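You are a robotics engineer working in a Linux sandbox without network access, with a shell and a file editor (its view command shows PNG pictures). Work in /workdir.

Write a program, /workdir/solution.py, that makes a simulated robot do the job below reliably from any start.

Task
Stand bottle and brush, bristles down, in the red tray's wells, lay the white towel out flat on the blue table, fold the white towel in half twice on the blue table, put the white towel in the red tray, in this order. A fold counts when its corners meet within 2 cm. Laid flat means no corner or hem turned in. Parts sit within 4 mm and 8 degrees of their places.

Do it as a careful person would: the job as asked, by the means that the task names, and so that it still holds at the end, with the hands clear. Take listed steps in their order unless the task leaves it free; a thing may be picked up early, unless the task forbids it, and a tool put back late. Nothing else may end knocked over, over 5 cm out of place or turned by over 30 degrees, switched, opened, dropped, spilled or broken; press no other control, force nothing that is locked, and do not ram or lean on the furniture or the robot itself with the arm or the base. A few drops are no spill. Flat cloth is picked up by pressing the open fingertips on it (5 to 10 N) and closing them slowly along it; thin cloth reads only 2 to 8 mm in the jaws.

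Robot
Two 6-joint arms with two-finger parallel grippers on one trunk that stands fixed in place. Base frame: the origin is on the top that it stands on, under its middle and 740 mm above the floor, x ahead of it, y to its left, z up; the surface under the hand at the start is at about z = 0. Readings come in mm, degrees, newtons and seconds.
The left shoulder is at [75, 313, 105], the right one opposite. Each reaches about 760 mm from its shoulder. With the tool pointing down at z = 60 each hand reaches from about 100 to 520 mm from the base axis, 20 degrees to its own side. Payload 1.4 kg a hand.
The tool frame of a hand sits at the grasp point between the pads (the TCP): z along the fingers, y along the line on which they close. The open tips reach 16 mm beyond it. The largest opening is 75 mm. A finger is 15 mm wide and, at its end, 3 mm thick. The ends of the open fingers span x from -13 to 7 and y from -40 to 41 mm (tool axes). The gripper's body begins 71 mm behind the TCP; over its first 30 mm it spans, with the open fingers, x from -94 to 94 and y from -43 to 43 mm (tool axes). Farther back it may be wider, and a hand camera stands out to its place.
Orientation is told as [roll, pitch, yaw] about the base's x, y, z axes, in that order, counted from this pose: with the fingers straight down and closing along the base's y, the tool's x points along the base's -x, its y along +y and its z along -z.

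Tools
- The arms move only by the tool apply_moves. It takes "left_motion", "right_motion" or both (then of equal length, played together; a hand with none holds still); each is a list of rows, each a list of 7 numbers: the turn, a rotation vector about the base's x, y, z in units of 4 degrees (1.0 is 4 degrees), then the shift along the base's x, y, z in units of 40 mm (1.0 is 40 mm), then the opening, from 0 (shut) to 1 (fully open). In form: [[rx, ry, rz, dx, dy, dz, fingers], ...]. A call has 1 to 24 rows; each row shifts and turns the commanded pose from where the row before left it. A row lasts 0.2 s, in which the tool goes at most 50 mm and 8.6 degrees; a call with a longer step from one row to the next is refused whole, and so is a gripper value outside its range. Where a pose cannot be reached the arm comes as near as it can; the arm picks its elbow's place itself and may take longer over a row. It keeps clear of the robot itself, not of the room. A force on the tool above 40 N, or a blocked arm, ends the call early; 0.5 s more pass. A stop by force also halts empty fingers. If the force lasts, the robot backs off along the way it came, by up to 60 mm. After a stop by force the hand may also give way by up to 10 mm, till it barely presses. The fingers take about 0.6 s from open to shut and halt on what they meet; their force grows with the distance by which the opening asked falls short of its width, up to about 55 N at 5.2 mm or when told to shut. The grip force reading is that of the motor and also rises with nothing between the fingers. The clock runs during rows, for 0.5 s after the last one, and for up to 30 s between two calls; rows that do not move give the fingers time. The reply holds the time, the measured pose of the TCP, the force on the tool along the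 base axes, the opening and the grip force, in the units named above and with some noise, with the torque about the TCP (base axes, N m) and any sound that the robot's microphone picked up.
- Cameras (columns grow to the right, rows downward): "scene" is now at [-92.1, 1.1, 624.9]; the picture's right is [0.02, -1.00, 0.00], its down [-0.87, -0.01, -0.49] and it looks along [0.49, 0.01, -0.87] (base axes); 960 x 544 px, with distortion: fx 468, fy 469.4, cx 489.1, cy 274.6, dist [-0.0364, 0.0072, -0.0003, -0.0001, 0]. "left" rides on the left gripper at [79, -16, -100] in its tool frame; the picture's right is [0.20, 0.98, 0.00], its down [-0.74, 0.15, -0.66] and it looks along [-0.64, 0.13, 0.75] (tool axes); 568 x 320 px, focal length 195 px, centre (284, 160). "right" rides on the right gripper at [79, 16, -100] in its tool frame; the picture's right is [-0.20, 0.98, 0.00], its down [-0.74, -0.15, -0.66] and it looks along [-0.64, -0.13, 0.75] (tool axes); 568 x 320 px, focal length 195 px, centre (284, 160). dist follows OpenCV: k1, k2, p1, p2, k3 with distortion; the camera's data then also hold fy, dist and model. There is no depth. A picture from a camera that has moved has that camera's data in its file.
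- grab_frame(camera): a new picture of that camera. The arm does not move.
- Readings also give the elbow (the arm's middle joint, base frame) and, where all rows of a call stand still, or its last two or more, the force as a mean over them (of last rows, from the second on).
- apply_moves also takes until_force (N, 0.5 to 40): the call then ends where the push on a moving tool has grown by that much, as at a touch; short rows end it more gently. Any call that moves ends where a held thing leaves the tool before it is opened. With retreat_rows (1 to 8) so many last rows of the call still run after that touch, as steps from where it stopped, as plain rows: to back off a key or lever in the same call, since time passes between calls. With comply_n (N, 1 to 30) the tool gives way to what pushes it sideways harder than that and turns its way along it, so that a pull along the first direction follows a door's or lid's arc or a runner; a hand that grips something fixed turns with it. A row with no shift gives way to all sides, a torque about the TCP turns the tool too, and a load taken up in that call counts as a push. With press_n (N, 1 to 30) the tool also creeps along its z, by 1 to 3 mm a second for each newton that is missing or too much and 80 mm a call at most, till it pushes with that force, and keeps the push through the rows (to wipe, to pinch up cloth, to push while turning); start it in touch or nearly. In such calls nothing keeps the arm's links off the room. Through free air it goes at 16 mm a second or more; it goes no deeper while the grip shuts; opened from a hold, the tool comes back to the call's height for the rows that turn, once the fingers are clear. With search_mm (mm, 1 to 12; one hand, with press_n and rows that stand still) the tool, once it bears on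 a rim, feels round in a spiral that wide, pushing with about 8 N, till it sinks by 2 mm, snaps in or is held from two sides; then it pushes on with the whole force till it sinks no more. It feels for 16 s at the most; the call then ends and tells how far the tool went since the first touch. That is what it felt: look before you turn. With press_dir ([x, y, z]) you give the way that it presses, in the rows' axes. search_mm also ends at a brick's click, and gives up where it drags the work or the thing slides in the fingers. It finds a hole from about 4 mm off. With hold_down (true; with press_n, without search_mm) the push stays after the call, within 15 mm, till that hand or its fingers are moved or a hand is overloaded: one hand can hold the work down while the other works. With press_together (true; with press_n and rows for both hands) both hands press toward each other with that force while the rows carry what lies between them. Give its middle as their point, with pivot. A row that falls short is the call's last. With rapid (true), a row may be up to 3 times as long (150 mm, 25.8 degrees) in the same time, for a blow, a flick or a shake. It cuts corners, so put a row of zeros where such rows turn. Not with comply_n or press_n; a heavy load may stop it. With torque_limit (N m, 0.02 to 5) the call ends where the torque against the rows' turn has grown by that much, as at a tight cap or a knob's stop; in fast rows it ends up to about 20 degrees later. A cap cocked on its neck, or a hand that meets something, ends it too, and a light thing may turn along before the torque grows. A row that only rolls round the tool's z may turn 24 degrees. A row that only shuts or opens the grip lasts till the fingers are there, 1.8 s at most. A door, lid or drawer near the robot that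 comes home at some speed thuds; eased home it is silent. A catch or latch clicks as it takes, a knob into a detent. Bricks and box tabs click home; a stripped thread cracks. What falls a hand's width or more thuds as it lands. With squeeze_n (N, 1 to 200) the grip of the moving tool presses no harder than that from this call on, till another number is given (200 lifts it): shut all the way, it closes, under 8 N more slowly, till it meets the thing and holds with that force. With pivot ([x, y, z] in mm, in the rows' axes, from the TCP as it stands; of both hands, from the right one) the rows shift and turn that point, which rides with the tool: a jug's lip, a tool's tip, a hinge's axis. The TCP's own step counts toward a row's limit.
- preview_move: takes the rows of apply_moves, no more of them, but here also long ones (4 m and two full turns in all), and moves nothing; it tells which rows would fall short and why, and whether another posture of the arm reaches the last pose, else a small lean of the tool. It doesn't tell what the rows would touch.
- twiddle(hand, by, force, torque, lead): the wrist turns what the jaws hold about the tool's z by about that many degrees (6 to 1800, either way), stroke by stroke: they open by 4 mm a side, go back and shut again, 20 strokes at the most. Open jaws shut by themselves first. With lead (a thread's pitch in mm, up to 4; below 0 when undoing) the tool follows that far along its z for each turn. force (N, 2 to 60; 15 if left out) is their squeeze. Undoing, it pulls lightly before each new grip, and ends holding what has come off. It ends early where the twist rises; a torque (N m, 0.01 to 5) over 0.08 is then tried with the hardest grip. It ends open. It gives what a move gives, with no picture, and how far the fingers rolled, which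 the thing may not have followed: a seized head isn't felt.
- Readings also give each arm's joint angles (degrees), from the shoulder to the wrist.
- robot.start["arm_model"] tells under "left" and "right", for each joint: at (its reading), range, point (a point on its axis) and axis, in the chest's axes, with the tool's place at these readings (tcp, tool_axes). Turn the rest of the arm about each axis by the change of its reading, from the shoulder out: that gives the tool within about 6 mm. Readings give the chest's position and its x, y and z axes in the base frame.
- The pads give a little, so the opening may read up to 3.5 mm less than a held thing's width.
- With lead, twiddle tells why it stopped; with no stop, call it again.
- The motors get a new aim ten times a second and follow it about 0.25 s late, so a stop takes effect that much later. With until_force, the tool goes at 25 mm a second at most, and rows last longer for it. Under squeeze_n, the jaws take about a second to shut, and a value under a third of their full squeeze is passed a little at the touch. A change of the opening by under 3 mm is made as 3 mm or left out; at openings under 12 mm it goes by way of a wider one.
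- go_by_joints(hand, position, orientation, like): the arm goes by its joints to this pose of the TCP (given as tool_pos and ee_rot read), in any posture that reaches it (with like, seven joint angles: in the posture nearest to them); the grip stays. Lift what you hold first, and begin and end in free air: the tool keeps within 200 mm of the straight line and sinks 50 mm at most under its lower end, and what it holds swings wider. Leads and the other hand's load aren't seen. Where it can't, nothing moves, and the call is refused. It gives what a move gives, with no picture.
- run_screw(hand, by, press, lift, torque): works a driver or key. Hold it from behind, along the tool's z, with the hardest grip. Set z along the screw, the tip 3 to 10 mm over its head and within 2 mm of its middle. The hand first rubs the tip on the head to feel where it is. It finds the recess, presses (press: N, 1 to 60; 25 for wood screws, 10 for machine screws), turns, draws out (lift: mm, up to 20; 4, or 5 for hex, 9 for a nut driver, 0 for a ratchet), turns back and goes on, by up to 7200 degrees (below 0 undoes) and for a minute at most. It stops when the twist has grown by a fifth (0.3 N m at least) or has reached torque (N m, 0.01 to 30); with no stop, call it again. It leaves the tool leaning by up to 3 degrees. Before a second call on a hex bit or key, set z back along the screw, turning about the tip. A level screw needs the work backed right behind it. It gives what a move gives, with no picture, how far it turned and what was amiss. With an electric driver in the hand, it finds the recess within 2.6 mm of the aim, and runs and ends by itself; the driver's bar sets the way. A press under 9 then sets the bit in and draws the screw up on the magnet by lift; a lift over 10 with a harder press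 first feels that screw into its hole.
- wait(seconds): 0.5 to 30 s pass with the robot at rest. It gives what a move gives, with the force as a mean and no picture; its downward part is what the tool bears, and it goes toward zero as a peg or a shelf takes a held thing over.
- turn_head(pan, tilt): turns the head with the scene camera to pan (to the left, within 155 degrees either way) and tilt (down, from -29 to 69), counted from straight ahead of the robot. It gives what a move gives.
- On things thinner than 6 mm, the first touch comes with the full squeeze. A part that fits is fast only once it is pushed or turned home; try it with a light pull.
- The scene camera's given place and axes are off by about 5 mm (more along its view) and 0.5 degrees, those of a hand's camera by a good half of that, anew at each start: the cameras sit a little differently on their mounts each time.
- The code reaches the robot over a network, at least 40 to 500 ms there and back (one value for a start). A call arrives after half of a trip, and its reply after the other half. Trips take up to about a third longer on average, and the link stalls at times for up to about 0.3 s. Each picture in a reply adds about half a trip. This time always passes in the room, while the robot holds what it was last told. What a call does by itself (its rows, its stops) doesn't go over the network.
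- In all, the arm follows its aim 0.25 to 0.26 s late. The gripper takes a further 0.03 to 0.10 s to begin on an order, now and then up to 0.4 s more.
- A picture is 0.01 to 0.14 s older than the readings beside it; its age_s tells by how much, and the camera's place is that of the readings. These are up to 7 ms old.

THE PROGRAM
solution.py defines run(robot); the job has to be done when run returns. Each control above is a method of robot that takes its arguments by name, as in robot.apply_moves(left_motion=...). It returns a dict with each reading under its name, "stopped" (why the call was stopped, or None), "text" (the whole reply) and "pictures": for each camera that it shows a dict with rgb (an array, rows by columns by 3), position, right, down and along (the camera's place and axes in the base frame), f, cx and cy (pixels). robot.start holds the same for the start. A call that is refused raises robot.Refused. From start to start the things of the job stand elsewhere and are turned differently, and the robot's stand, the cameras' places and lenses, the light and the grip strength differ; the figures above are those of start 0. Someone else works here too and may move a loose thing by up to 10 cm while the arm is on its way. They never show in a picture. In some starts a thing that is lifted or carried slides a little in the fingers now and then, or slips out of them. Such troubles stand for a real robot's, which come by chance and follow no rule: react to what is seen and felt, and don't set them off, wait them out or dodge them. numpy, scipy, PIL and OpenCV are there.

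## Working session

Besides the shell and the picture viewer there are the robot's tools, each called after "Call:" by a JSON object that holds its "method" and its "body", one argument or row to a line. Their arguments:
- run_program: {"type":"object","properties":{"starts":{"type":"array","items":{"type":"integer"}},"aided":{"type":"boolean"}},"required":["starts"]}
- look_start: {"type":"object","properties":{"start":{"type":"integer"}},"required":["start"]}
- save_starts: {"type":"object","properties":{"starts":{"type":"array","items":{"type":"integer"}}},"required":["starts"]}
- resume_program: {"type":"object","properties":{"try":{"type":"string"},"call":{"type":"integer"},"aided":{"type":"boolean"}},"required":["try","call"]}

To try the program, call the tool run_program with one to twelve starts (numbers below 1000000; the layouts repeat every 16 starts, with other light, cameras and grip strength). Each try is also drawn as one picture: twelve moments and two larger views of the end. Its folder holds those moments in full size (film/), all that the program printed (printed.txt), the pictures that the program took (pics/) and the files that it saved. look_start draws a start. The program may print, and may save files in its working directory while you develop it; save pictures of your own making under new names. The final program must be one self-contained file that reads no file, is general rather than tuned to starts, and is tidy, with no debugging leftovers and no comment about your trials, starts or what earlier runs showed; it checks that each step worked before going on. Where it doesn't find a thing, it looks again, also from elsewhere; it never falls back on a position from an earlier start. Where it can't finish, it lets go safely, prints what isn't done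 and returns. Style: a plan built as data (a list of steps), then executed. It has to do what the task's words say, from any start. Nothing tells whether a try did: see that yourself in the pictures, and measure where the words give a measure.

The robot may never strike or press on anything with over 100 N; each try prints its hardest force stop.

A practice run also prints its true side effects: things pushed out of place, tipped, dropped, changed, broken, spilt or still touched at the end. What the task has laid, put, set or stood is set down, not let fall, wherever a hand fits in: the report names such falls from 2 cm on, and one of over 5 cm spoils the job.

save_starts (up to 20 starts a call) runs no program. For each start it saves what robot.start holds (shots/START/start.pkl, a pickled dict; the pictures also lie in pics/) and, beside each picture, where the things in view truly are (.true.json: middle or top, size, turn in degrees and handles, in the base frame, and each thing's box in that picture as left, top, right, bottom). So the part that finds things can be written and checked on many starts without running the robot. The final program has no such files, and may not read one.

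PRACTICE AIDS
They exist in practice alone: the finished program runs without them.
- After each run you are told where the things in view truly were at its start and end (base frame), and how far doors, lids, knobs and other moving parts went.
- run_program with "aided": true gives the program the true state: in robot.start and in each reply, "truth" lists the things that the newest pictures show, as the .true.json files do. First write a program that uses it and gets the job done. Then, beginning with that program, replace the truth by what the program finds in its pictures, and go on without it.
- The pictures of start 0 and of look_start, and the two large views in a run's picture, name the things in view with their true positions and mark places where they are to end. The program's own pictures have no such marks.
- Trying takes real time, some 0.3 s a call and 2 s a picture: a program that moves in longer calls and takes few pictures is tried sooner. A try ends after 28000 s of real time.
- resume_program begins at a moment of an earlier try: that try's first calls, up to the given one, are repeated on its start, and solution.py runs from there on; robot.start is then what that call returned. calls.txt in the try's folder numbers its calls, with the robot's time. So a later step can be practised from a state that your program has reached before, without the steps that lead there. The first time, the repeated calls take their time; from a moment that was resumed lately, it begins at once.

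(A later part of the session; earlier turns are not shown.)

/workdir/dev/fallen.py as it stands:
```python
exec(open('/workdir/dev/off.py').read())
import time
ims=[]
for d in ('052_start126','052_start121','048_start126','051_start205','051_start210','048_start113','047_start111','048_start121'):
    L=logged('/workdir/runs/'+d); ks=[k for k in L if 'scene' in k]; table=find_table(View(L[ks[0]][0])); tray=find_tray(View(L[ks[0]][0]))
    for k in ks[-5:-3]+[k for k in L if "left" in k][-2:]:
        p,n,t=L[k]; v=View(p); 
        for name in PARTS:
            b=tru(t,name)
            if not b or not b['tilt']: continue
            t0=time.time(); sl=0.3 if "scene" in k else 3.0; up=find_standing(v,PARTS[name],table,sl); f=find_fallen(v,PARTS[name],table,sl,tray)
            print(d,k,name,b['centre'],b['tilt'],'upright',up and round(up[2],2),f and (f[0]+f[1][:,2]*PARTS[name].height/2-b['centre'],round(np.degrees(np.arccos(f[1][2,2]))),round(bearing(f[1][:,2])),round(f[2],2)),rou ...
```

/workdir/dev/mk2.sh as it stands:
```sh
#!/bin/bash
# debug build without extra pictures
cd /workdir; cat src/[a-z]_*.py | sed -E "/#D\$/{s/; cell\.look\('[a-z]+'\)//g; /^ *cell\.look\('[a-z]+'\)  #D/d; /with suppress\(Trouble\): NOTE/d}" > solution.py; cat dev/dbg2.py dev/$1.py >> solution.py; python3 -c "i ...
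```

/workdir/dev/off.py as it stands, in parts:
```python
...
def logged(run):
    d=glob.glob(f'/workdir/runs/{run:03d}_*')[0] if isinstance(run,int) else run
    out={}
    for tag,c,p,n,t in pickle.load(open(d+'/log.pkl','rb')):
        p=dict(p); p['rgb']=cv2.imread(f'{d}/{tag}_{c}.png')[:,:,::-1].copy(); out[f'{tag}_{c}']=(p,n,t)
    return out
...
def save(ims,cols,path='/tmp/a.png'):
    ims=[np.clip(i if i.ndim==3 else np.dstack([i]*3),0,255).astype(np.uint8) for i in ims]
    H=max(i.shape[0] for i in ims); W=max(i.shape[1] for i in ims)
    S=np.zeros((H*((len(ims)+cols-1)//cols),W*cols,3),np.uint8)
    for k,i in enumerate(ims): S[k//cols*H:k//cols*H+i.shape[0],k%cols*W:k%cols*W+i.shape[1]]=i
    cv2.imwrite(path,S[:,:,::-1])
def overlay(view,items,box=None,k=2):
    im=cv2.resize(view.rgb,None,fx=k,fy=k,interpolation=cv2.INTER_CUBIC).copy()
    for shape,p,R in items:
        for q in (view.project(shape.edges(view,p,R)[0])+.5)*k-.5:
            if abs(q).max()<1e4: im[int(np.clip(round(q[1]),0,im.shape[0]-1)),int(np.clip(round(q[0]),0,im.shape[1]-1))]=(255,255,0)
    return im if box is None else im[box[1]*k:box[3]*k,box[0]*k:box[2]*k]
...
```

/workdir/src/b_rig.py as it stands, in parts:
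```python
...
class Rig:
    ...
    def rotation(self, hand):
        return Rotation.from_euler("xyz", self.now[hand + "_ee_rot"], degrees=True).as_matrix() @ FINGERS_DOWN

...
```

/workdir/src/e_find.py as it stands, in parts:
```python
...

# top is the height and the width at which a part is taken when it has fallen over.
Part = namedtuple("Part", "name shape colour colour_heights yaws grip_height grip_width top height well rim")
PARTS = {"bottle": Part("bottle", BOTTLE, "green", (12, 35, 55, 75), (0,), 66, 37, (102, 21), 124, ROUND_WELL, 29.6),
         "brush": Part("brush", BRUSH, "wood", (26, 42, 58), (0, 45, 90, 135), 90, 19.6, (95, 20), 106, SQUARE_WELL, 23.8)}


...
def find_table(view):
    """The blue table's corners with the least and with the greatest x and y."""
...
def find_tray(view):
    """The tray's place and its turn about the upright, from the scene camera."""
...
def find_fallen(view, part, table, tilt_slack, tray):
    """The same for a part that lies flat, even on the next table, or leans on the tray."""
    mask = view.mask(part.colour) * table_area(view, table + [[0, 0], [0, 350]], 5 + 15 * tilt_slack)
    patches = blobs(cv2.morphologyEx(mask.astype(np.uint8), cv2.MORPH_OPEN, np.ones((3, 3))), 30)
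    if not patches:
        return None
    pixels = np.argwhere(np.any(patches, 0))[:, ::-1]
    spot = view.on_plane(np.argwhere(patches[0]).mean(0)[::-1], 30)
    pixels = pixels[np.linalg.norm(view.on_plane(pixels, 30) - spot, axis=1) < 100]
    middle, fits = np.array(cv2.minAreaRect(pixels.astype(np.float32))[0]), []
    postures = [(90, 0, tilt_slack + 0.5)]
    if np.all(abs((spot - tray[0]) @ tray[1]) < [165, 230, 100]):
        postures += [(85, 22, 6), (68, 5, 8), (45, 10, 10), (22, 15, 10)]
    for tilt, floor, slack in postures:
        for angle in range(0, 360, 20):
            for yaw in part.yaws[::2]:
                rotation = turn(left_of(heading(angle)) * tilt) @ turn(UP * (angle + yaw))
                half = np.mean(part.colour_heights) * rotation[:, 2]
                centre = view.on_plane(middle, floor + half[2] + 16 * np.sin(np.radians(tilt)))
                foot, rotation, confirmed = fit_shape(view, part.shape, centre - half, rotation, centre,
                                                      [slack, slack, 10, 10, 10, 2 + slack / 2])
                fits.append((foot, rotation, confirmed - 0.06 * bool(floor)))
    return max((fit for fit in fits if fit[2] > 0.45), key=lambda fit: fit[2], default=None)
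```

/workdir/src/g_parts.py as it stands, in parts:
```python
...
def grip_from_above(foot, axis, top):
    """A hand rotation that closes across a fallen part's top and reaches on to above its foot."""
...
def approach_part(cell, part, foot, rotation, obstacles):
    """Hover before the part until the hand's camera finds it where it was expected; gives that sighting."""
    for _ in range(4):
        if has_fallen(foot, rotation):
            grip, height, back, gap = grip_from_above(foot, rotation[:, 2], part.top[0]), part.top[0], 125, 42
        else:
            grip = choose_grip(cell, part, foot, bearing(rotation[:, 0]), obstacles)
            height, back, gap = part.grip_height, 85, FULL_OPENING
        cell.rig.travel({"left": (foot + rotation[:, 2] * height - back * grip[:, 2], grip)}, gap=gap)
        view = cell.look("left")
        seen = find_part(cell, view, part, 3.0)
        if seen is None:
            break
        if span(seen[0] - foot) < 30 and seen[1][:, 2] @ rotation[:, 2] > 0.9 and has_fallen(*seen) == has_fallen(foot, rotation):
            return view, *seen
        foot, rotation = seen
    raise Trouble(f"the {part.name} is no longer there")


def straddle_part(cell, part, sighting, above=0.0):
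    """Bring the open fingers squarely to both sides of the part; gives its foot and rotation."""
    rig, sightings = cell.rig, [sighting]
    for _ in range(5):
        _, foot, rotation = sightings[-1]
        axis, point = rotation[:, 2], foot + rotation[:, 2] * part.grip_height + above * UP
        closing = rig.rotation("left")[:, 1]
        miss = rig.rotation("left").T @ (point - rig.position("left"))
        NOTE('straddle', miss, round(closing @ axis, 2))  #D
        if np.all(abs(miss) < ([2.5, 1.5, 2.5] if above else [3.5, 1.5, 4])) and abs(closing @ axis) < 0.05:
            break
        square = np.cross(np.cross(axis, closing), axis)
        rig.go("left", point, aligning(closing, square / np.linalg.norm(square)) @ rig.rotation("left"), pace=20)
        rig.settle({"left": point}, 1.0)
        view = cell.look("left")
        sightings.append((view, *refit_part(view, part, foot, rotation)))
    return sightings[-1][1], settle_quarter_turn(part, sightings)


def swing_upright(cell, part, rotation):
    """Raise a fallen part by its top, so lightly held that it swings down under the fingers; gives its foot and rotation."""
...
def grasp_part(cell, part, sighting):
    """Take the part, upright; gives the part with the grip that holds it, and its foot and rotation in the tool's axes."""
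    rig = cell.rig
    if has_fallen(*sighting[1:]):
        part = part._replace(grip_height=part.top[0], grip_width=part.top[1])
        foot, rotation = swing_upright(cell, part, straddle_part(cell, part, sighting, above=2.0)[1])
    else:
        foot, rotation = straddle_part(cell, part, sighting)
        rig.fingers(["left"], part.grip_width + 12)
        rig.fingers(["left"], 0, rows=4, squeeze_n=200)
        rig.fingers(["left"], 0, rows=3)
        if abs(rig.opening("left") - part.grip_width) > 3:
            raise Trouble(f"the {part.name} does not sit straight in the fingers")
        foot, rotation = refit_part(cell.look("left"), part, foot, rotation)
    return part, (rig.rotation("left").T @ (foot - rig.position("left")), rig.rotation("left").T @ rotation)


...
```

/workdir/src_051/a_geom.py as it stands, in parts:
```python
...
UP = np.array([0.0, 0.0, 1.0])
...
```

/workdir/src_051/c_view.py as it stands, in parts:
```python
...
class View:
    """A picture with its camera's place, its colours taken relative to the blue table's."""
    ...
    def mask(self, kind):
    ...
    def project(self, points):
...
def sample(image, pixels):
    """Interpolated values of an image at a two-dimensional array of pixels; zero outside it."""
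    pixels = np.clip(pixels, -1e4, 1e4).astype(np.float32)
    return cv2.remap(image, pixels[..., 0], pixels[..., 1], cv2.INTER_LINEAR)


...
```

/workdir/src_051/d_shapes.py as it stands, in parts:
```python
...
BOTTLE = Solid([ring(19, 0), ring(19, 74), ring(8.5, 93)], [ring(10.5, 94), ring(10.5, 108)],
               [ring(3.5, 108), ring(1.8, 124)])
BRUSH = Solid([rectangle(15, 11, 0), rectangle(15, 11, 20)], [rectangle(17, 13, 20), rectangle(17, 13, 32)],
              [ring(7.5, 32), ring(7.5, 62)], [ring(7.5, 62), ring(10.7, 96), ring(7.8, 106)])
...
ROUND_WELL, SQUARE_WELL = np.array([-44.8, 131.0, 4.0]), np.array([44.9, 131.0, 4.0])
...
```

```bash
cd /workdir && python3 - <<'P'
import re
s=open('src/e_find.py').read()
s=s.replace('''    middle, fits = np.array(cv2.minAreaRect(pixels.astype(np.float32))[0]), []
''','''    middle, fits = np.array(cv2.minAreaRect(pixels.astype(np.float32))[0]), []
    covered = 1 - view.mask("table") * (1 - view.mask("white")) * (view.light > -0.35)
''')
s=s.replace('''                fits.append((foot, rotation, confirmed - 0.06 * bool(floor)))
''','''                spine = view.project(foot + np.linspace(8, part.top[0], 12)[:, None, None] * rotation[:, 2])
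                fits.append((foot, rotation, confirmed - 0.06 * bool(floor) - (1 - sample(covered, spine).mean())))
''')
open('src/e_find.py','w').write(s)
P
cat > dev/fallen3.py <<'P'
exec(open('/workdir/dev/off.py').read())
import time
ims=[]
for d,ks in (('054_start126',('000_scene','001_left','002_left','003_left')),):
    L=logged(glob.glob('/workdir/runs/'+d[:4]+'*')[0]); v=View(L['000_scene'][0]); table=find_table(v); tray=find_tray(v)
    for k in ks:
        p,n,t=L[k]; v=View(p); sl=0.3 if "scene" in k else 3.0
        f=find_fallen(v,PARTS['bottle'],table,sl,tray); print(k,f and (f[0],f[1][:,2]*100,round(f[2],2)))
        if 'left' in k: ims.append(overlay(v,[(BOTTLE,f[0],f[1])] if f else [],k=1))
L=logged('/workdir/runs/048_start113'); 
for k in [k for k in L if 'left' in k][:1]: ims.append(View(L[k][0]).rgb)
save(ims,2)
P
python3 dev/fallen3.py; python3 dev/fallen.py
```

```text
000_scene (array([397.9, 458.6,  16.3]), array([-81.7,  57.7,  -0.3]), np.float32(0.79))
001_left (array([351.3, 503.1,  14.6]), array([ 88.8, -45.9,   2.7]), np.float32(0.7))
002_left None
003_left (array([416.5, 467.1,  19.6]), array([-89.3,  44.9,  -3.3]), np.float32(0.68))
052_start126 037_scene bottle [352.0, 484.0, 19.0] 90 upright None (array([-4.7, 10.6, -2.9]), 90, 145, np.float32(0.81)) 1.3
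052_start126 038_scene bottle [352.0, 484.0, 19.0] 90 upright None (array([-8.5,  5.4, -3.1]), 90, 146, np.float32(0.83)) 1.2
052_start121 037_scene bottle [235.0, 315.0, 78.0] 24 upright None (array([ 3.2, -1.1, -5.3]), 25, -47, np.float32(0.7)) 1.3
052_start121 038_scene bottle [235.0, 315.0, 78.0] 24 upright None (array([11.2,  2.4, -0.5]), 21, -82, np.float32(0.63)) 1.3
052_start121 005_left bottle [235.0, 315.0, 78.0] 24 upright 0.54 (array([ 16.9, -27. , -56.4]), 89, -47, np.float32(0.51)) 1.7
048_start126 023_scene bottle [79.0, 438.0, 19.0] 90 upright None None 0.4
048_start126 024_scene bottle [79.0, 438.0, 19.0] 90 upright None None 0.2
051_start205 035_scene bottle [335.0, 343.0, 35.0] 74 upright None (array([-17.9,  -4.4,   5.4]), 72, -166, np.float32(0.68)) 1.3
051_start205 036_scene bottle [335.0, 343.0, 35.0] 74 upright None (array([-13.8,  -7.5,   4.5]), 72, -168, np.float32(0.69)) 1.3
051_start210 036_scene bottle [492.0, 603.0, 19.0] 90 upright None (array([ -2.3, -18.3,  -3.7]), 90, 147, np.float32(0.53)) 0.4
051_start210 037_scene bottle [492.0, 603.0, 19.0] 90 upright None (array([  5.3, -14.1,  -3. ]), 90, 146, np.float32(0.52)) 0.4
048_start113 030_scene brush [462.0, 105.0, 12.0] 92 upright None (array([ 2.5, 10.7,  3.3]), 90, 3, np.float32(0.75)) 0.8
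048_start113 031_scene brush [462.0, 105.0, 12.0] 92 upright None (array([15.6, 12.2,  3.5]), 90, 2, np.float32(0.46)) 0.9
048_start113 029_left brush [462.0, 105.0, 12.0] 92 upright None (array([-4.8, -9.7,  2.1]), 96, 6, np.float32(0.58)) 1.3
048_start113 033_left brush [462.0, 105.0, 12.0] 92 upright None (array([ -5.4, -10.1,   1.8]), 96, 5, np.float32(0.58)) 1.3
047_start111 040_scene brush [303.0, 389.0, 42.0] 83 upright None (array([ 18.1,  10.1, -25.4]), 90, -70, np.float32(0.73)) 2.6
047_start111 041_scene brush [303.0, 389.0, 42.0] 83 upright None (array([-0.5, -9.4,  2.8]), 84, -74, np.float32(0.66)) 3.5
047_start111 021_left brush [310.0, 432.0, 76.0] 4 upright 0.57 (array([-2.3,  3.7, -2. ]), 3, -86, np.float32(0.71)) 3.8
047_start111 022_left brush [310.0, 432.0, 76.0] 4 upright 0.56 (array([-2.3,  4.4, -2.2]), 1, -80, np.float32(0.71)) 3.7
048_start121 032_scene brush [283.0, 333.0, 53.0] 49 upright None (array([  8.1,  22.4, -36.8]), 90, -12, np.float32(0.52)) 2.8
048_start121 033_scene brush [283.0, 333.0, 53.0] 49 upright None (array([-37.3,  -5.6,   6.5]), 57, -156, np.float32(0.46)) 3.4
048_start121 014_left brush [538.0, 191.0, 53.0] 1 upright 0.54 None 1.1
```

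View /tmp/a.png

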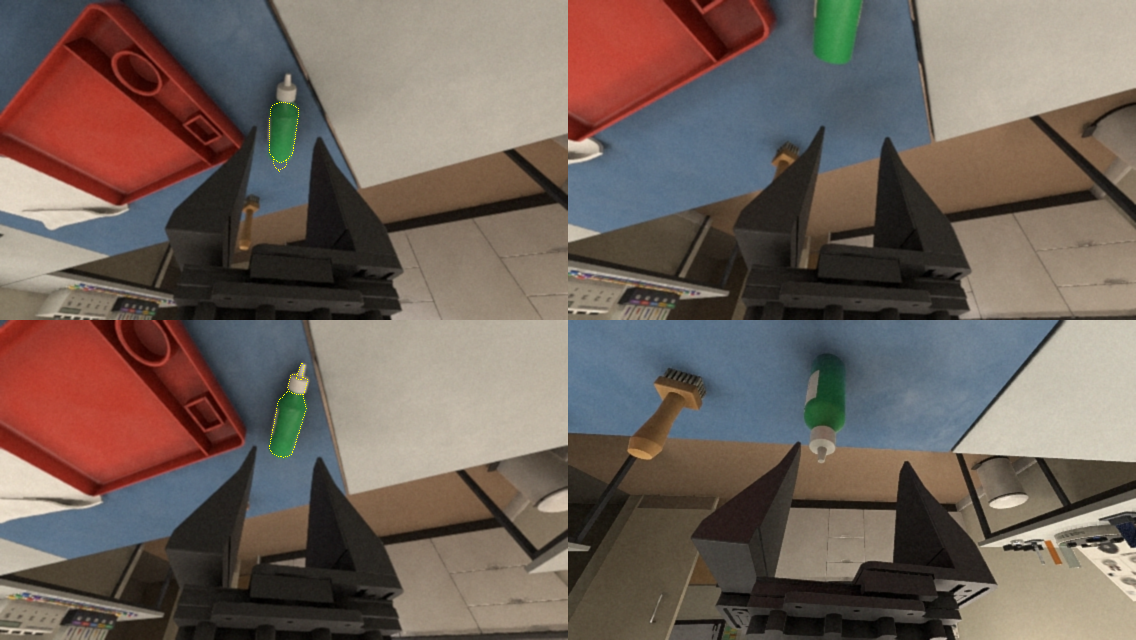

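```bash
cd /workdir && python3 - <<'P'
s=open('src/e_find.py').read()
s=s.replace('''    covered = 1 - view.mask("table") * (1 - view.mask("white")) * (view.light > -0.35)
''','''    top_colour = cv2.dilate(view.mask(part.top_colour), np.ones((3, 3)))
''')
s=s.replace('''                spine = view.project(foot + np.linspace(8, part.top[0], 12)[:, None, None] * rotation[:, 2])
                fits.append((foot, rotation, confirmed - 0.06 * bool(floor) - (1 - sample(covered, spine).mean())))
''','''                top = sample(top_colour, view.project(foot + part.top_height * rotation[None, None, :, 2])).item()
                fits.append((foot, rotation, confirmed - 0.06 * bool(floor) - 0.25 * (1 - top)))
''')
s=s.replace('''# top is the height and the width at which a part is taken when it has fallen over.
Part = namedtuple("Part", "name shape colour colour_heights yaws grip_height grip_width top height well rim")
PARTS = {"bottle": Part("bottle", BOTTLE, "green", (12, 35, 55, 75), (0,), 66, 37, (102, 21), 124, ROUND_WELL, 29.6),
         "brush": Part("brush", BRUSH, "wood", (26, 42, 58), (0, 45, 90, 135), 90, 19.6, (95, 20), 106, SQUARE_WELL, 23.8)}
''','''# A standing part is taken at its grip, a fallen one at its top.
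Part = namedtuple("Part", "name shape height yaws colour colour_heights grip_height grip_width "
                          "top_colour top_height top_width well rim")
PARTS = {"bottle": Part("bottle", BOTTLE, 124, (0,), "green", (12, 35, 55, 75), 66, 37,
                        "white", 102, 21, ROUND_WELL, 29.6),
         "brush": Part("brush", BRUSH, 106, (0, 45, 90, 135), "wood", (26, 42, 58), 90, 19.6,
                       "wood", 95, 20, SQUARE_WELL, 23.8)}
''')
open('src/e_find.py','w').write(s)
s=open('src/g_parts.py').read()
s=s.replace("grip_from_above(foot, rotation[:, 2], part.top[0]), part.top[0], 125, 42","grip_from_above(foot, rotation[:, 2], part.top_height), part.top_height, 125, 46")
s=s.replace('''        part = part._replace(grip_height=part.top[0], grip_width=part.top[1])
        foot, rotation = swing_upright(cell, part, straddle_part(cell, part, sighting, above=2.0)[1])
''','''        part = part._replace(grip_height=part.top_height, grip_width=part.top_width)
        rotation = straddle_part(cell, part, sighting, short=7.0)[1]
        part = part._replace(grip_height=part.top_height + 7)
        foot, rotation = swing_upright(cell, part, rotation)
''')
s=s.replace('''def straddle_part(cell, part, sighting, above=0.0):
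    """Bring the open fingers squarely to both sides of the part; gives its foot and rotation."""''','''def straddle_part(cell, part, sighting, short=0.0):
    """Bring the open fingers squarely to both sides of the part, short of its axis; gives its foot and rotation."""''')
s=s.replace('''part.grip_height + above * UP
''','''part.grip_height - short * rig.rotation("left")[:, 2]
''')
s=s.replace("([2.5, 1.5, 2.5] if above else [3.5, 1.5, 4])","([2.5, 1.5, 3] if short else [3.5, 1.5, 4])")
open('src/g_parts.py','w').write(s)
P
grep -n "\.top\b\|\.top\[" src/*.py; python3 dev/fallen3.py; python3 dev/fallen.py
```

```text
000_scene (array([397.9, 458.6,  16.3]), array([-81.7,  57.7,  -0.3]), 0.79)
001_left (array([418.6, 467.2,  19.6]), array([-87.9,  47.5,  -4.5]), 0.7)
002_left (array([406.1, 450.6,  13.2]), array([-83.4,  41.2,  36.7]), 0.57)
003_left (array([416.5, 467.1,  19.6]), array([-89.3,  44.9,  -3.3]), 0.68)
052_start126 037_scene bottle [352.0, 484.0, 19.0] 90 upright None (array([-4.7, 10.6, -2.9]), 90, 145, 0.81) 1.3
052_start126 038_scene bottle [352.0, 484.0, 19.0] 90 upright None (array([-8.5,  5.4, -3.1]), 90, 146, 0.83) 1.2
052_start121 037_scene bottle [235.0, 315.0, 78.0] 24 upright None (array([ 3.2, -1.1, -5.3]), 25, -47, 0.7) 1.3
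052_start121 038_scene bottle [235.0, 315.0, 78.0] 24 upright None (array([11.2,  2.4, -0.5]), 21, -82, 0.63) 1.3
052_start121 005_left bottle [235.0, 315.0, 78.0] 24 upright 0.54 (array([ 16.9, -27. , -56.4]), 89, -47, 0.51) 1.8
048_start126 023_scene bottle [79.0, 438.0, 19.0] 90 upright None None 0.4
048_start126 024_scene bottle [79.0, 438.0, 19.0] 90 upright None None 0.2
051_start205 035_scene bottle [335.0, 343.0, 35.0] 74 upright None (array([-17.9,  -4.4,   5.4]), 72, -166, 0.68) 1.3
051_start205 036_scene bottle [335.0, 343.0, 35.0] 74 upright None (array([-13.8,  -7.5,   4.5]), 72, -168, 0.69) 1.3
051_start210 036_scene bottle [492.0, 603.0, 19.0] 90 upright None (array([ -2.3, -18.3,  -3.7]), 90, 147, 0.53) 0.4
051_start210 037_scene bottle [492.0, 603.0, 19.0] 90 upright None (array([  5.3, -14.1,  -3. ]), 90, 146, 0.52) 0.4
048_start113 030_scene brush [462.0, 105.0, 12.0] 92 upright None (array([ 2.5, 10.7,  3.3]), 90, 3, 0.75) 0.8
048_start113 031_scene brush [462.0, 105.0, 12.0] 92 upright None (array([15.6, 12.2,  3.5]), 90, 2, 0.46) 0.8
048_start113 029_left brush [462.0, 105.0, 12.0] 92 upright None (array([-4.8, -9.7,  2.1]), 96, 6, 0.58) 1.4
048_start113 033_left brush [462.0, 105.0, 12.0] 92 upright None (array([ -5.4, -10.1,   1.8]), 96, 5, 0.58) 1.5
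047_start111 040_scene brush [303.0, 389.0, 42.0] 83 upright None (array([ 18.1,  10.1, -25.4]), 90, -70, 0.73) 2.7
047_start111 041_scene brush [303.0, 389.0, 42.0] 83 upright None (array([-0.5, -9.4,  2.8]), 84, -74, 0.66) 3.5
047_start111 021_left brush [310.0, 432.0, 76.0] 4 upright 0.57 (array([-2.3,  3.7, -2. ]), 3, -86, 0.71) 4.0
047_start111 022_left brush [310.0, 432.0, 76.0] 4 upright 0.56 (array([-2.3,  4.4, -2.2]), 1, -80, 0.71) 4.0
048_start121 032_scene brush [283.0, 333.0, 53.0] 49 upright None (array([  8.1,  22.4, -36.8]), 90, -12, 0.52) 2.7
048_start121 033_scene brush [283.0, 333.0, 53.0] 49 upright None None 3.5
048_start121 014_left brush [538.0, 191.0, 53.0] 1 upright 0.54 None 1.1
```

```bash
cd /workdir && for d in 052_start121 051_start205 051_start210 048_start126 048_start113 047_start111 048_start121; do echo "== $d"; grep -n "CUT\|trouble\|CHECK" runs/$d/notes.txt | head -6 | cut -c1-170; python3 - <<P
import re
d='/workdir/runs/$d'
N=open(d+'/notes.txt').read().split('\n')
i=[k for k,l in enumerate(N) if 'trouble' in l][0]
t=[float(l.split()[0]) for l in N[i:] if 'CHECK' in l][0]
L=open(d+'/calls.txt').read().split('\n')
print(t,[l[:50] for l in L if re.match(r'\s*\d+',l) and abs(float(re.findall(r'[\d.]+',l)[1])-t)<2.5])
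P
done; bash dev/mk2.sh p12
```

```text
== 052_start121
11:  33.2 CUT L [217.7, 326.7, 109.0] [1.6, -19.6, -46.3] F[-1.2, 1.7, -2.3] o0.0 g42.4 stopped in row 1 (left hand): the held thing left the tool; 
12:  37.6 trouble L [220.8, 328.9, 146.1] [1.9, -19.9, -45.8] F[-0.5, -2.4, -2.6] o0.0 g42.8 R [30.5, -755.7, 193.0] [0.0, -25.1, -93.8] F[0.0, 0.3, -0.8] o75.1 g0.1 
13:  41.7 CHECK stand the bottle in its well
21:  48.4 trouble L [48.6, 644.1, 194.8] [0.5, -13.3, 91.3] F[0.4, -3.1, -2.4] o50.0 g0.2 R [30.5, -755.8, 193.1] [0.0, -25.1, -93.8] F[0.3, 0.7, -0.3] o75.1 g0.1 
22:  48.4 CHECK stand the bottle in its well
30:  48.4 trouble L [48.6, 644.1, 194.8] [0.5, -13.3, 91.3] F[0.4, -3.1, -2.4] o50.0 g0.2 R [30.5, -755.8, 193.1] [0.0, -25.1, -93.8] F[0.3, 0.7, -0.3] o75.1 g0.1 
41.7 ['32 40.1 s apply_moves', '33 41.7 s apply_moves']
== 051_start205
7:  23.8 trouble L [261.0, 328.7, 127.3] [-6.5, -29.0, 49.8] F[6.7, 0.2, 4.9] o21.1 g45.3 R [28.2, -755.5, 190.8] [-0.2, -25.1, -93.8] F[0.9, 1.1, -0.5] o74.9 g0.1 
8:  31.2 CHECK stand the bottle in its well
16:  34.8 trouble L [49.8, 647.5, 193.1] [0.4, -13.5, 91.8] F[0.2, -3.5, -1.8] o50.3 g0.1 R [28.2, -755.7, 190.7] [-0.2, -25.1, -93.8] F[1.0, 1.6, 0.4] o74.9 g0.0 
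17:  34.8 CHECK stand the bottle in its well
25:  34.8 trouble L [49.8, 647.5, 193.1] [0.4, -13.5, 91.8] F[0.2, -3.5, -1.8] o50.3 g0.1 R [28.2, -755.7, 190.7] [-0.2, -25.1, -93.8] F[1.0, 1.6, 0.4] o74.9 g0.0 
26:  34.8 CHECK stand the bottle in its well
31.2 ['19 29.8 s apply_moves', '20 31.2 s apply_moves']
== 051_start210
8:  27.0 trouble L [274.0, 324.6, 130.4] [11.4, -27.0, -54.8] F[6.6, -0.6, 1.6] o21.3 g52.0 R [29.2, -758.0, 191.5] [-0.1, -25.2, -93.7] F[0.2, 0.3, 0.1] o75.1 g0.1 
9:  31.1 CUT L [289.5, 328.8, 97.8] [17.1, -28.8, -58.1] F[-1.8, -0.5, 1.1] o21.3 g51.8 stopped in row 7 (left hand): the force on the tool changed 
10:  33.8 CHECK stand the bottle in its well
18:  40.4 trouble L [47.9, 646.7, 192.8] [0.3, -12.6, 91.7] F[-0.2, -3.4, -1.5] o50.5 g0.1 R [29.4, -758.0, 191.5] [-0.1, -25.2, -93.7] F[0.1, -0.4, -0.2] o75.1 g0.0 
19:  40.4 CHECK stand the bottle in its well
27:  40.4 trouble L [47.9, 646.7, 192.8] [0.3, -12.6, 91.7] F[-0.2, -3.4, -1.5] o50.5 g0.1 R [29.4, -758.0, 191.5] [-0.1, -25.2, -93.7] F[0.1, -0.4, -0.2] o75.1 g0.0 
33.8 ['22 32.3 s apply_moves', '23 33.8 s apply_moves']
== 048_start126
9:  39.4 CUT L [218.0, 388.5, 111.9] [-5.5, -20.6, 66.0] F[2.5, 1.3, 2.7] o2.6 g0.0 stopped in row 12 (left hand): the held thing left the tool;
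10:  39.4 trouble L [218.0, 388.5, 111.9] [-5.5, -20.6, 66.0] F[2.5, 1.3, 2.7] o2.6 g0.0 R [26.9, -757.1, 192.2] [-0.3, -24.9, -93.8] F[-0.2, 0.2, 0.1] o75.1 g0.0 stopped
18:  57.7 trouble L [53.1, 647.3, 193.8] [-1.2, -12.8, 93.0] F[0.8, -4.7, -4.9] o33.6 g0.0 R [27.3, -758.6, 254.8] [-1.0, -36.7, -93.3] F[0.4, 1.1, -2.4] o49.9 g0.0 
26:  73.3 trouble L [50.9, 649.9, 253.7] [-0.6, -25.3, 91.6] F[0.3, -0.1, -4.5] o33.6 g0.0 R [27.3, -759.4, 324.3] [-1.6, -50.4, -92.6] F[0.6, 0.2, -2.1] o49.9 g0.1 
34:  90.1 trouble L [50.3, 654.3, 321.8] [-0.4, -38.3, 91.4] F[-0.3, 0.1, -4.0] o33.9 g0.0 R [26.8, -760.0, 390.3] [-1.9, -63.9, -92.3] F[0.5, 3.2, -5.5] o49.9 g0.0 
42: 107.3 trouble L [50.1, 649.6, 386.5] [-0.2, -51.4, 91.0] F[0.8, -0.6, -6.6] o33.9 g0.1 R [27.2, -761.1, 462.3] [-4.2, -79.1, -90.3] F[0.4, -3.3, 3.9] o49.9 g0.1 
== 048_start113
30: 104.7 trouble L [479.2, 98.2, 134.4] [-7.7, -22.0, 5.1] F[-5.2, 2.7, -2.9] o18.9 g33.5 R [29.1, -758.8, 191.5] [-0.2, -25.3, -93.7] F[-0.5, 1.2, -1.2] o75.0 g0.1 
37: 130.4 trouble L [398.0, 115.5, 174.8] [-0.1, -20.6, -27.6] F[0.4, -0.4, 1.8] o74.7 g0.1 R [27.8, -759.2, 253.6] [-0.2, -37.1, -93.8] F[0.7, -2.1, 1.4] o50.1 g0.1 
44: 153.1 trouble L [401.3, 117.7, 170.4] [-0.1, -20.1, -28.0] F[1.9, 0.2, 2.0] o74.7 g0.1 R [28.7, -760.1, 321.2] [-0.2, -49.7, -93.7] F[0.6, -2.3, 1.9] o50.1 g0.1 
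51: 176.4 trouble L [399.7, 121.1, 171.7] [0.0, -20.1, -28.2] F[-0.9, 1.1, -0.1] o74.7 g0.1 R [29.3, -760.1, 390.8] [-0.2, -63.4, -93.7] F[0.7, -0.9, -0.1] o50.1 g0.1 
58: 199.5 trouble L [400.6, 121.1, 171.4] [-0.2, -20.3, -28.0] F[1.9, -0.9, 2.2] o74.7 g0.0 R [28.7, -761.3, 464.1] [-1.5, -79.2, -92.4] F[0.3, -0.8, 0.6] o50.1 g0.1 
== 047_start111
56: 195.6 trouble L [310.9, 429.0, 111.3] [2.2, -26.3, 92.0] F[1.8, -0.8, 8.8] o19.5 g30.2 R [28.7, -759.1, 190.8] [-0.1, -24.6, -93.8] F[0.3, -0.2, 0.1] o75.0 g0.1 
57: 197.6 CUT L [310.8, 429.4, 110.5] [0.2, -27.5, 92.6] F[-1.6, 0.4, 0.9] o19.5 g29.5 stopped in row 3 (left hand): the force on the tool changed 
65: 206.5 trouble L [45.5, 644.6, 187.8] [0.6, -12.4, 92.1] F[-0.4, -1.4, -0.2] o50.4 g0.1 R [28.5, -759.7, 250.6] [0.2, -35.7, -93.9] F[0.4, 1.0, -1.8] o50.0 g0.0 
73: 222.1 trouble L [47.1, 649.9, 255.5] [0.5, -24.9, 91.9] F[-0.7, -1.0, -1.5] o50.4 g0.1 R [28.1, -760.2, 323.1] [0.2, -50.1, -93.9] F[-0.8, -4.6, 4.3] o50.0 g0.0 
81: 238.7 trouble L [48.5, 646.9, 323.8] [0.6, -38.1, 91.6] F[0.0, 0.3, -1.0] o50.4 g0.1 R [29.0, -762.5, 387.4] [0.1, -63.3, -93.8] F[1.1, 0.2, -2.4] o50.0 g0.1 
89: 255.5 trouble L [46.2, 648.6, 395.8] [1.0, -53.5, 91.5] F[0.5, 1.7, 1.8] o50.4 g0.1 R [26.5, -763.4, 462.5] [0.6, -79.3, -94.7] F[-1.2, -4.4, 5.1] o50.0 g0.0 
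== 048_start121
25:  82.4 CUT L [312.3, 331.4, 124.5] [1.5, -21.1, -59.0] F[2.4, -0.1, 0.9] o0.0 g24.6 stopped in row 14 (left hand): the held thing left the tool;
26:  82.4 trouble L [312.3, 331.4, 124.5] [1.5, -21.1, -59.0] F[2.4, -0.1, 0.9] o0.0 g24.6 R [30.0, -754.7, 191.7] [0.0, -24.7, -93.9] F[-0.3, 0.7, 0.8] o75.1 g0.0 stoppe
34:  95.1 trouble L [49.8, 645.7, 194.7] [0.2, -13.0, 90.9] F[0.3, -1.6, -1.8] o50.0 g0.0 R [30.1, -755.2, 258.1] [0.1, -37.0, -93.8] F[0.6, -3.6, 3.1] o50.0 g0.1 
42: 108.5 trouble L [48.3, 648.7, 256.9] [0.6, -25.8, 91.4] F[0.2, 0.6, -2.4] o50.0 g0.0 R [31.0, -755.7, 324.7] [0.3, -50.2, -93.8] F[0.1, 0.1, -1.8] o50.0 g0.1 
50: 123.1 trouble L [48.1, 653.0, 330.0] [0.7, -39.5, 91.4] F[0.4, 1.3, 1.0] o50.0 g0.0 R [31.1, -756.9, 393.8] [-0.1, -64.5, -93.6] F[-0.4, 3.9, -5.7] o50.0 g0.0 
58: 137.9 trouble L [48.1, 650.3, 400.3] [1.0, -55.3, 91.2] F[1.0, 2.0, 0.0] o50.0 g0.1 R [30.6, -756.9, 467.5] [0.4, -79.9, -94.0] F[0.6, -0.2, 0.3] o50.0 g0.1 
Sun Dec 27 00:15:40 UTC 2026Traceback (most recent call last):
  File "<stdin>", line 5, in <module>
IndexError: list index out of range
Traceback (most recent call last):
  File "<stdin>", line 5, in <module>
IndexError: list index out of range
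Traceback (most recent call last):
  File "<stdin>", line 5, in <module>
IndexError: list index out of range
Traceback (most recent call last):
  File "<stdin>", line 5, in <module>
IndexError: list index out of range
```

Call:
{"method": "resume_program", "body": {
  "try": "052_start121",
  "call": 33,
  "aided": true
}}

```text
start 121: the program ran to its end; ended at 158 s after 70 calls; force stops 0; side effects: none; picture: runs/055_start121/film.png
truly, at the start (base frame, mm): green spotter bottle middle [423.0, 122.0, 62.0], turned -107.0 degrees; tamping brush middle [537.0, 190.0, 53.0], turned 138.0 degrees; white towel middle [300.0, -242.0, 9.0], its own corners [[330.0, -330.0, 9.0], [477.0, -75.0, 18.0], [160.0, -129.0, 3.0], [175.0, -418.0, 3.0]], 66% lying open; blue table top [265.0, 10.0, 0.0], turned -90.0 degrees; red tray top [265.0, 168.0, 4.0], turned 90.0 degrees; red tray middle [265.0, 200.0, 18.0], turned 90.0 degrees; red carpet disc middle [291.0, -570.0, 24.0], turned 90.0 degrees; blue carpet disc middle [237.0, -570.0, 24.0], turned 90.0 degrees; disc stand middle [210.0, -570.0, 9.0], turned 90.0 degrees; green carpet disc middle [183.0, -570.0, 24.0], turned 90.0 degrees; collecting vial middle [300.0, -665.0, 28.0], turned 90.0 degrees; yellow carpet disc middle [129.0, -570.0, 24.0], turned 90.0 degrees; collecting vial middle [248.0, -665.0, 28.0], turned 90.0 degrees; collecting vial middle [196.0, -665.0, 28.0], turned 90.0 degrees
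truly, at the end (base frame, mm): green spotter bottle middle [220.0, 331.0, 66.0], turned 146.0 degrees; tamping brush middle [537.0, 190.0, 53.0], turned 138.0 degrees; white towel middle [300.0, -242.0, 9.0], its own corners [[330.0, -330.0, 9.0], [477.0, -75.0, 18.0], [160.0, -129.0, 3.0], [175.0, -418.0, 3.0]], 66% lying open; blue table top [265.0, 10.0, 0.0], turned -90.0 degrees; red tray top [265.0, 167.0, 4.0], turned 90.0 degrees; white extractor lid middle [65.0, -745.0, 21.0], turned 90.0 degrees; leaflet middle [-109.0, -870.0, 133.0], turned 90.0 degrees; collecting vial middle [196.0, -665.0, 28.0], turned 90.0 degrees; clear press plate middle [75.0, 830.0, 20.0], turned 90.0 degrees; residue extractor middle [222.0, -860.0, 46.0], turned 90.0 degrees; collecting vial middle [248.0, -665.0, 28.0], turned 90.0 degrees; green carpet disc middle [183.0, -570.0, 24.0], turned 90.0 degrees; plate board middle [165.0, 830.0, 9.0], turned 90.0 degrees; disc stand middle [210.0, -570.0, 9.0], turned 90.0 degrees; blue carpet disc middle [237.0, -570.0, 24.0], turned 90.0 degrees; collecting vial middle [300.0, -665.0, 28.0], turned 90.0 degrees
stand the bottle in its well: the bottle is not in the fingers
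```

Call:
{"method": "resume_program", "body": {
  "try": "051_start205",
  "call": 20,
  "aided": true
}}

```text
start 205: the program ran to its end; ended at 117 s after 66 calls; force stops 0; side effects: kit tray is still touched; picture: runs/056_start205/film.png
truly, at the start (base frame, mm): green spotter bottle middle [494.0, 352.0, 62.0], turned -1.0 degrees; tamping brush middle [427.0, 180.0, 53.0], turned 75.0 degrees; white towel middle [329.0, -194.0, 9.0], its own corners [[340.0, -286.0, 9.0], [536.0, -66.0, 18.0], [214.0, -54.0, 3.0], [171.0, -341.0, 3.0]], 67% lying open; blue table top [265.0, 10.0, 0.0], turned -90.0 degrees; red tray top [265.0, 168.0, 4.0], turned 90.0 degrees; red tray middle [265.0, 200.0, 18.0], turned 90.0 degrees; red carpet disc middle [291.0, -570.0, 24.0], turned 90.0 degrees; blue carpet disc middle [237.0, -570.0, 24.0], turned 90.0 degrees; disc stand middle [210.0, -570.0, 9.0], turned 90.0 degrees; clear press plate middle [255.0, 830.0, 20.0], turned 90.0 degrees; green carpet disc middle [183.0, -570.0, 24.0], turned 90.0 degrees; clear press plate middle [165.0, 830.0, 20.0], turned 90.0 degrees; plate board middle [165.0, 830.0, 9.0], turned 90.0 degrees; collecting vial middle [300.0, -665.0, 28.0], turned 90.0 degrees; yellow carpet disc middle [129.0, -570.0, 24.0], turned 90.0 degrees; clear press plate middle [75.0, 830.0, 20.0], turned 90.0 degrees
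truly, at the end (base frame, mm): green spotter bottle middle [453.0, 343.0, 19.0], turned 86.0 degrees; tamping brush middle [427.0, 180.0, 53.0], turned 75.0 degrees; white towel middle [329.0, -194.0, 9.0], its own corners [[340.0, -286.0, 9.0], [536.0, -66.0, 18.0], [214.0, -54.0, 3.0], [171.0, -341.0, 3.0]], 67% lying open; blue table top [265.0, 10.0, 0.0], turned -90.0 degrees; red tray top [228.0, 159.0, 4.0], turned 100.0 degrees; white extractor lid middle [65.0, -745.0, 21.0], turned 90.0 degrees; leaflet middle [-109.0, -870.0, 133.0], turned 90.0 degrees; clear press plate middle [75.0, 830.0, 20.0], turned 90.0 degrees; collecting vial middle [196.0, -665.0, 28.0], turned 90.0 degrees; residue extractor middle [222.0, -860.0, 46.0], turned 90.0 degrees; plate board middle [165.0, 830.0, 9.0], turned 90.0 degrees; collecting vial middle [248.0, -665.0, 28.0], turned 90.0 degrees; green carpet disc middle [183.0, -570.0, 24.0], turned 90.0 degrees; disc stand middle [210.0, -570.0, 9.0], turned 90.0 degrees; blue carpet disc middle [237.0, -570.0, 24.0], turned 90.0 degrees; collecting vial middle [300.0, -665.0, 28.0], turned 90.0 degrees
stand the bottle in its well: the bottle does not hang straight
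stand the bottle in its well: the bottle is not where it should be
Not done: stand the bottle in its well
```

Call:
{"method": "resume_program", "body": {
  "try": "051_start210",
  "call": 23,
  "aided": true
}}

```text
start 210: the program ran to its end; ended at 106 s after 45 calls; force stops 0; side effects: kit bottle on the floor; kit tray is still touched; picture: runs/057_start210/film.png
truly, at the start (base frame, mm): green spotter bottle middle [456.0, 115.0, 62.0], turned 118.0 degrees; tamping brush middle [476.0, 297.0, 53.0], turned 25.0 degrees; white towel middle [354.0, -200.0, 9.0], its own corners [[397.0, -282.0, 9.0], [503.0, -8.0, 18.0], [198.0, -110.0, 3.0], [258.0, -394.0, 3.0]], 67% lying open; blue table top [265.0, 10.0, 0.0], turned -90.0 degrees; red tray top [265.0, 168.0, 4.0], turned 90.0 degrees; red tray middle [265.0, 200.0, 18.0], turned 90.0 degrees; red carpet disc middle [291.0, -570.0, 24.0], turned 90.0 degrees; blue carpet disc middle [237.0, -570.0, 24.0], turned 90.0 degrees; disc stand middle [210.0, -570.0, 9.0], turned 90.0 degrees; green carpet disc middle [183.0, -570.0, 24.0], turned 90.0 degrees; collecting vial middle [300.0, -665.0, 28.0], turned 90.0 degrees; yellow carpet disc middle [129.0, -570.0, 24.0], turned 90.0 degrees; collecting vial middle [248.0, -665.0, 28.0], turned 90.0 degrees; collecting vial middle [196.0, -665.0, 28.0], turned 90.0 degrees
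truly, at the end (base frame, mm): green spotter bottle middle [830.0, 634.0, -721.0], turned 52.0 degrees; tamping brush middle [476.0, 297.0, 53.0], turned 25.0 degrees; white towel middle [354.0, -200.0, 9.0], its own corners [[397.0, -282.0, 9.0], [503.0, -8.0, 18.0], [198.0, -110.0, 3.0], [258.0, -394.0, 3.0]], 67% lying open; blue table top [265.0, 10.0, 0.0], turned -90.0 degrees; red tray top [209.0, 178.0, 4.0], turned 95.0 degrees; white extractor lid middle [65.0, -745.0, 21.0], turned 90.0 degrees; leaflet middle [-109.0, -870.0, 133.0], turned 90.0 degrees; collecting vial middle [196.0, -665.0, 28.0], turned 90.0 degrees; clear press plate middle [75.0, 830.0, 20.0], turned 90.0 degrees; residue extractor middle [222.0, -860.0, 46.0], turned 90.0 degrees; collecting vial middle [248.0, -665.0, 28.0], turned 90.0 degrees; green carpet disc middle [183.0, -570.0, 24.0], turned 90.0 degrees; plate board middle [165.0, 830.0, 9.0], turned 90.0 degrees; disc stand middle [210.0, -570.0, 9.0], turned 90.0 degrees; blue carpet disc middle [237.0, -570.0, 24.0], turned 90.0 degrees; collecting vial middle [300.0, -665.0, 28.0], turned 90.0 degrees
stand the bottle in its well: the bottle is no longer there
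stand the bottle in its well: the bottle is not where it should be
Not done: stand the bottle in its well
```

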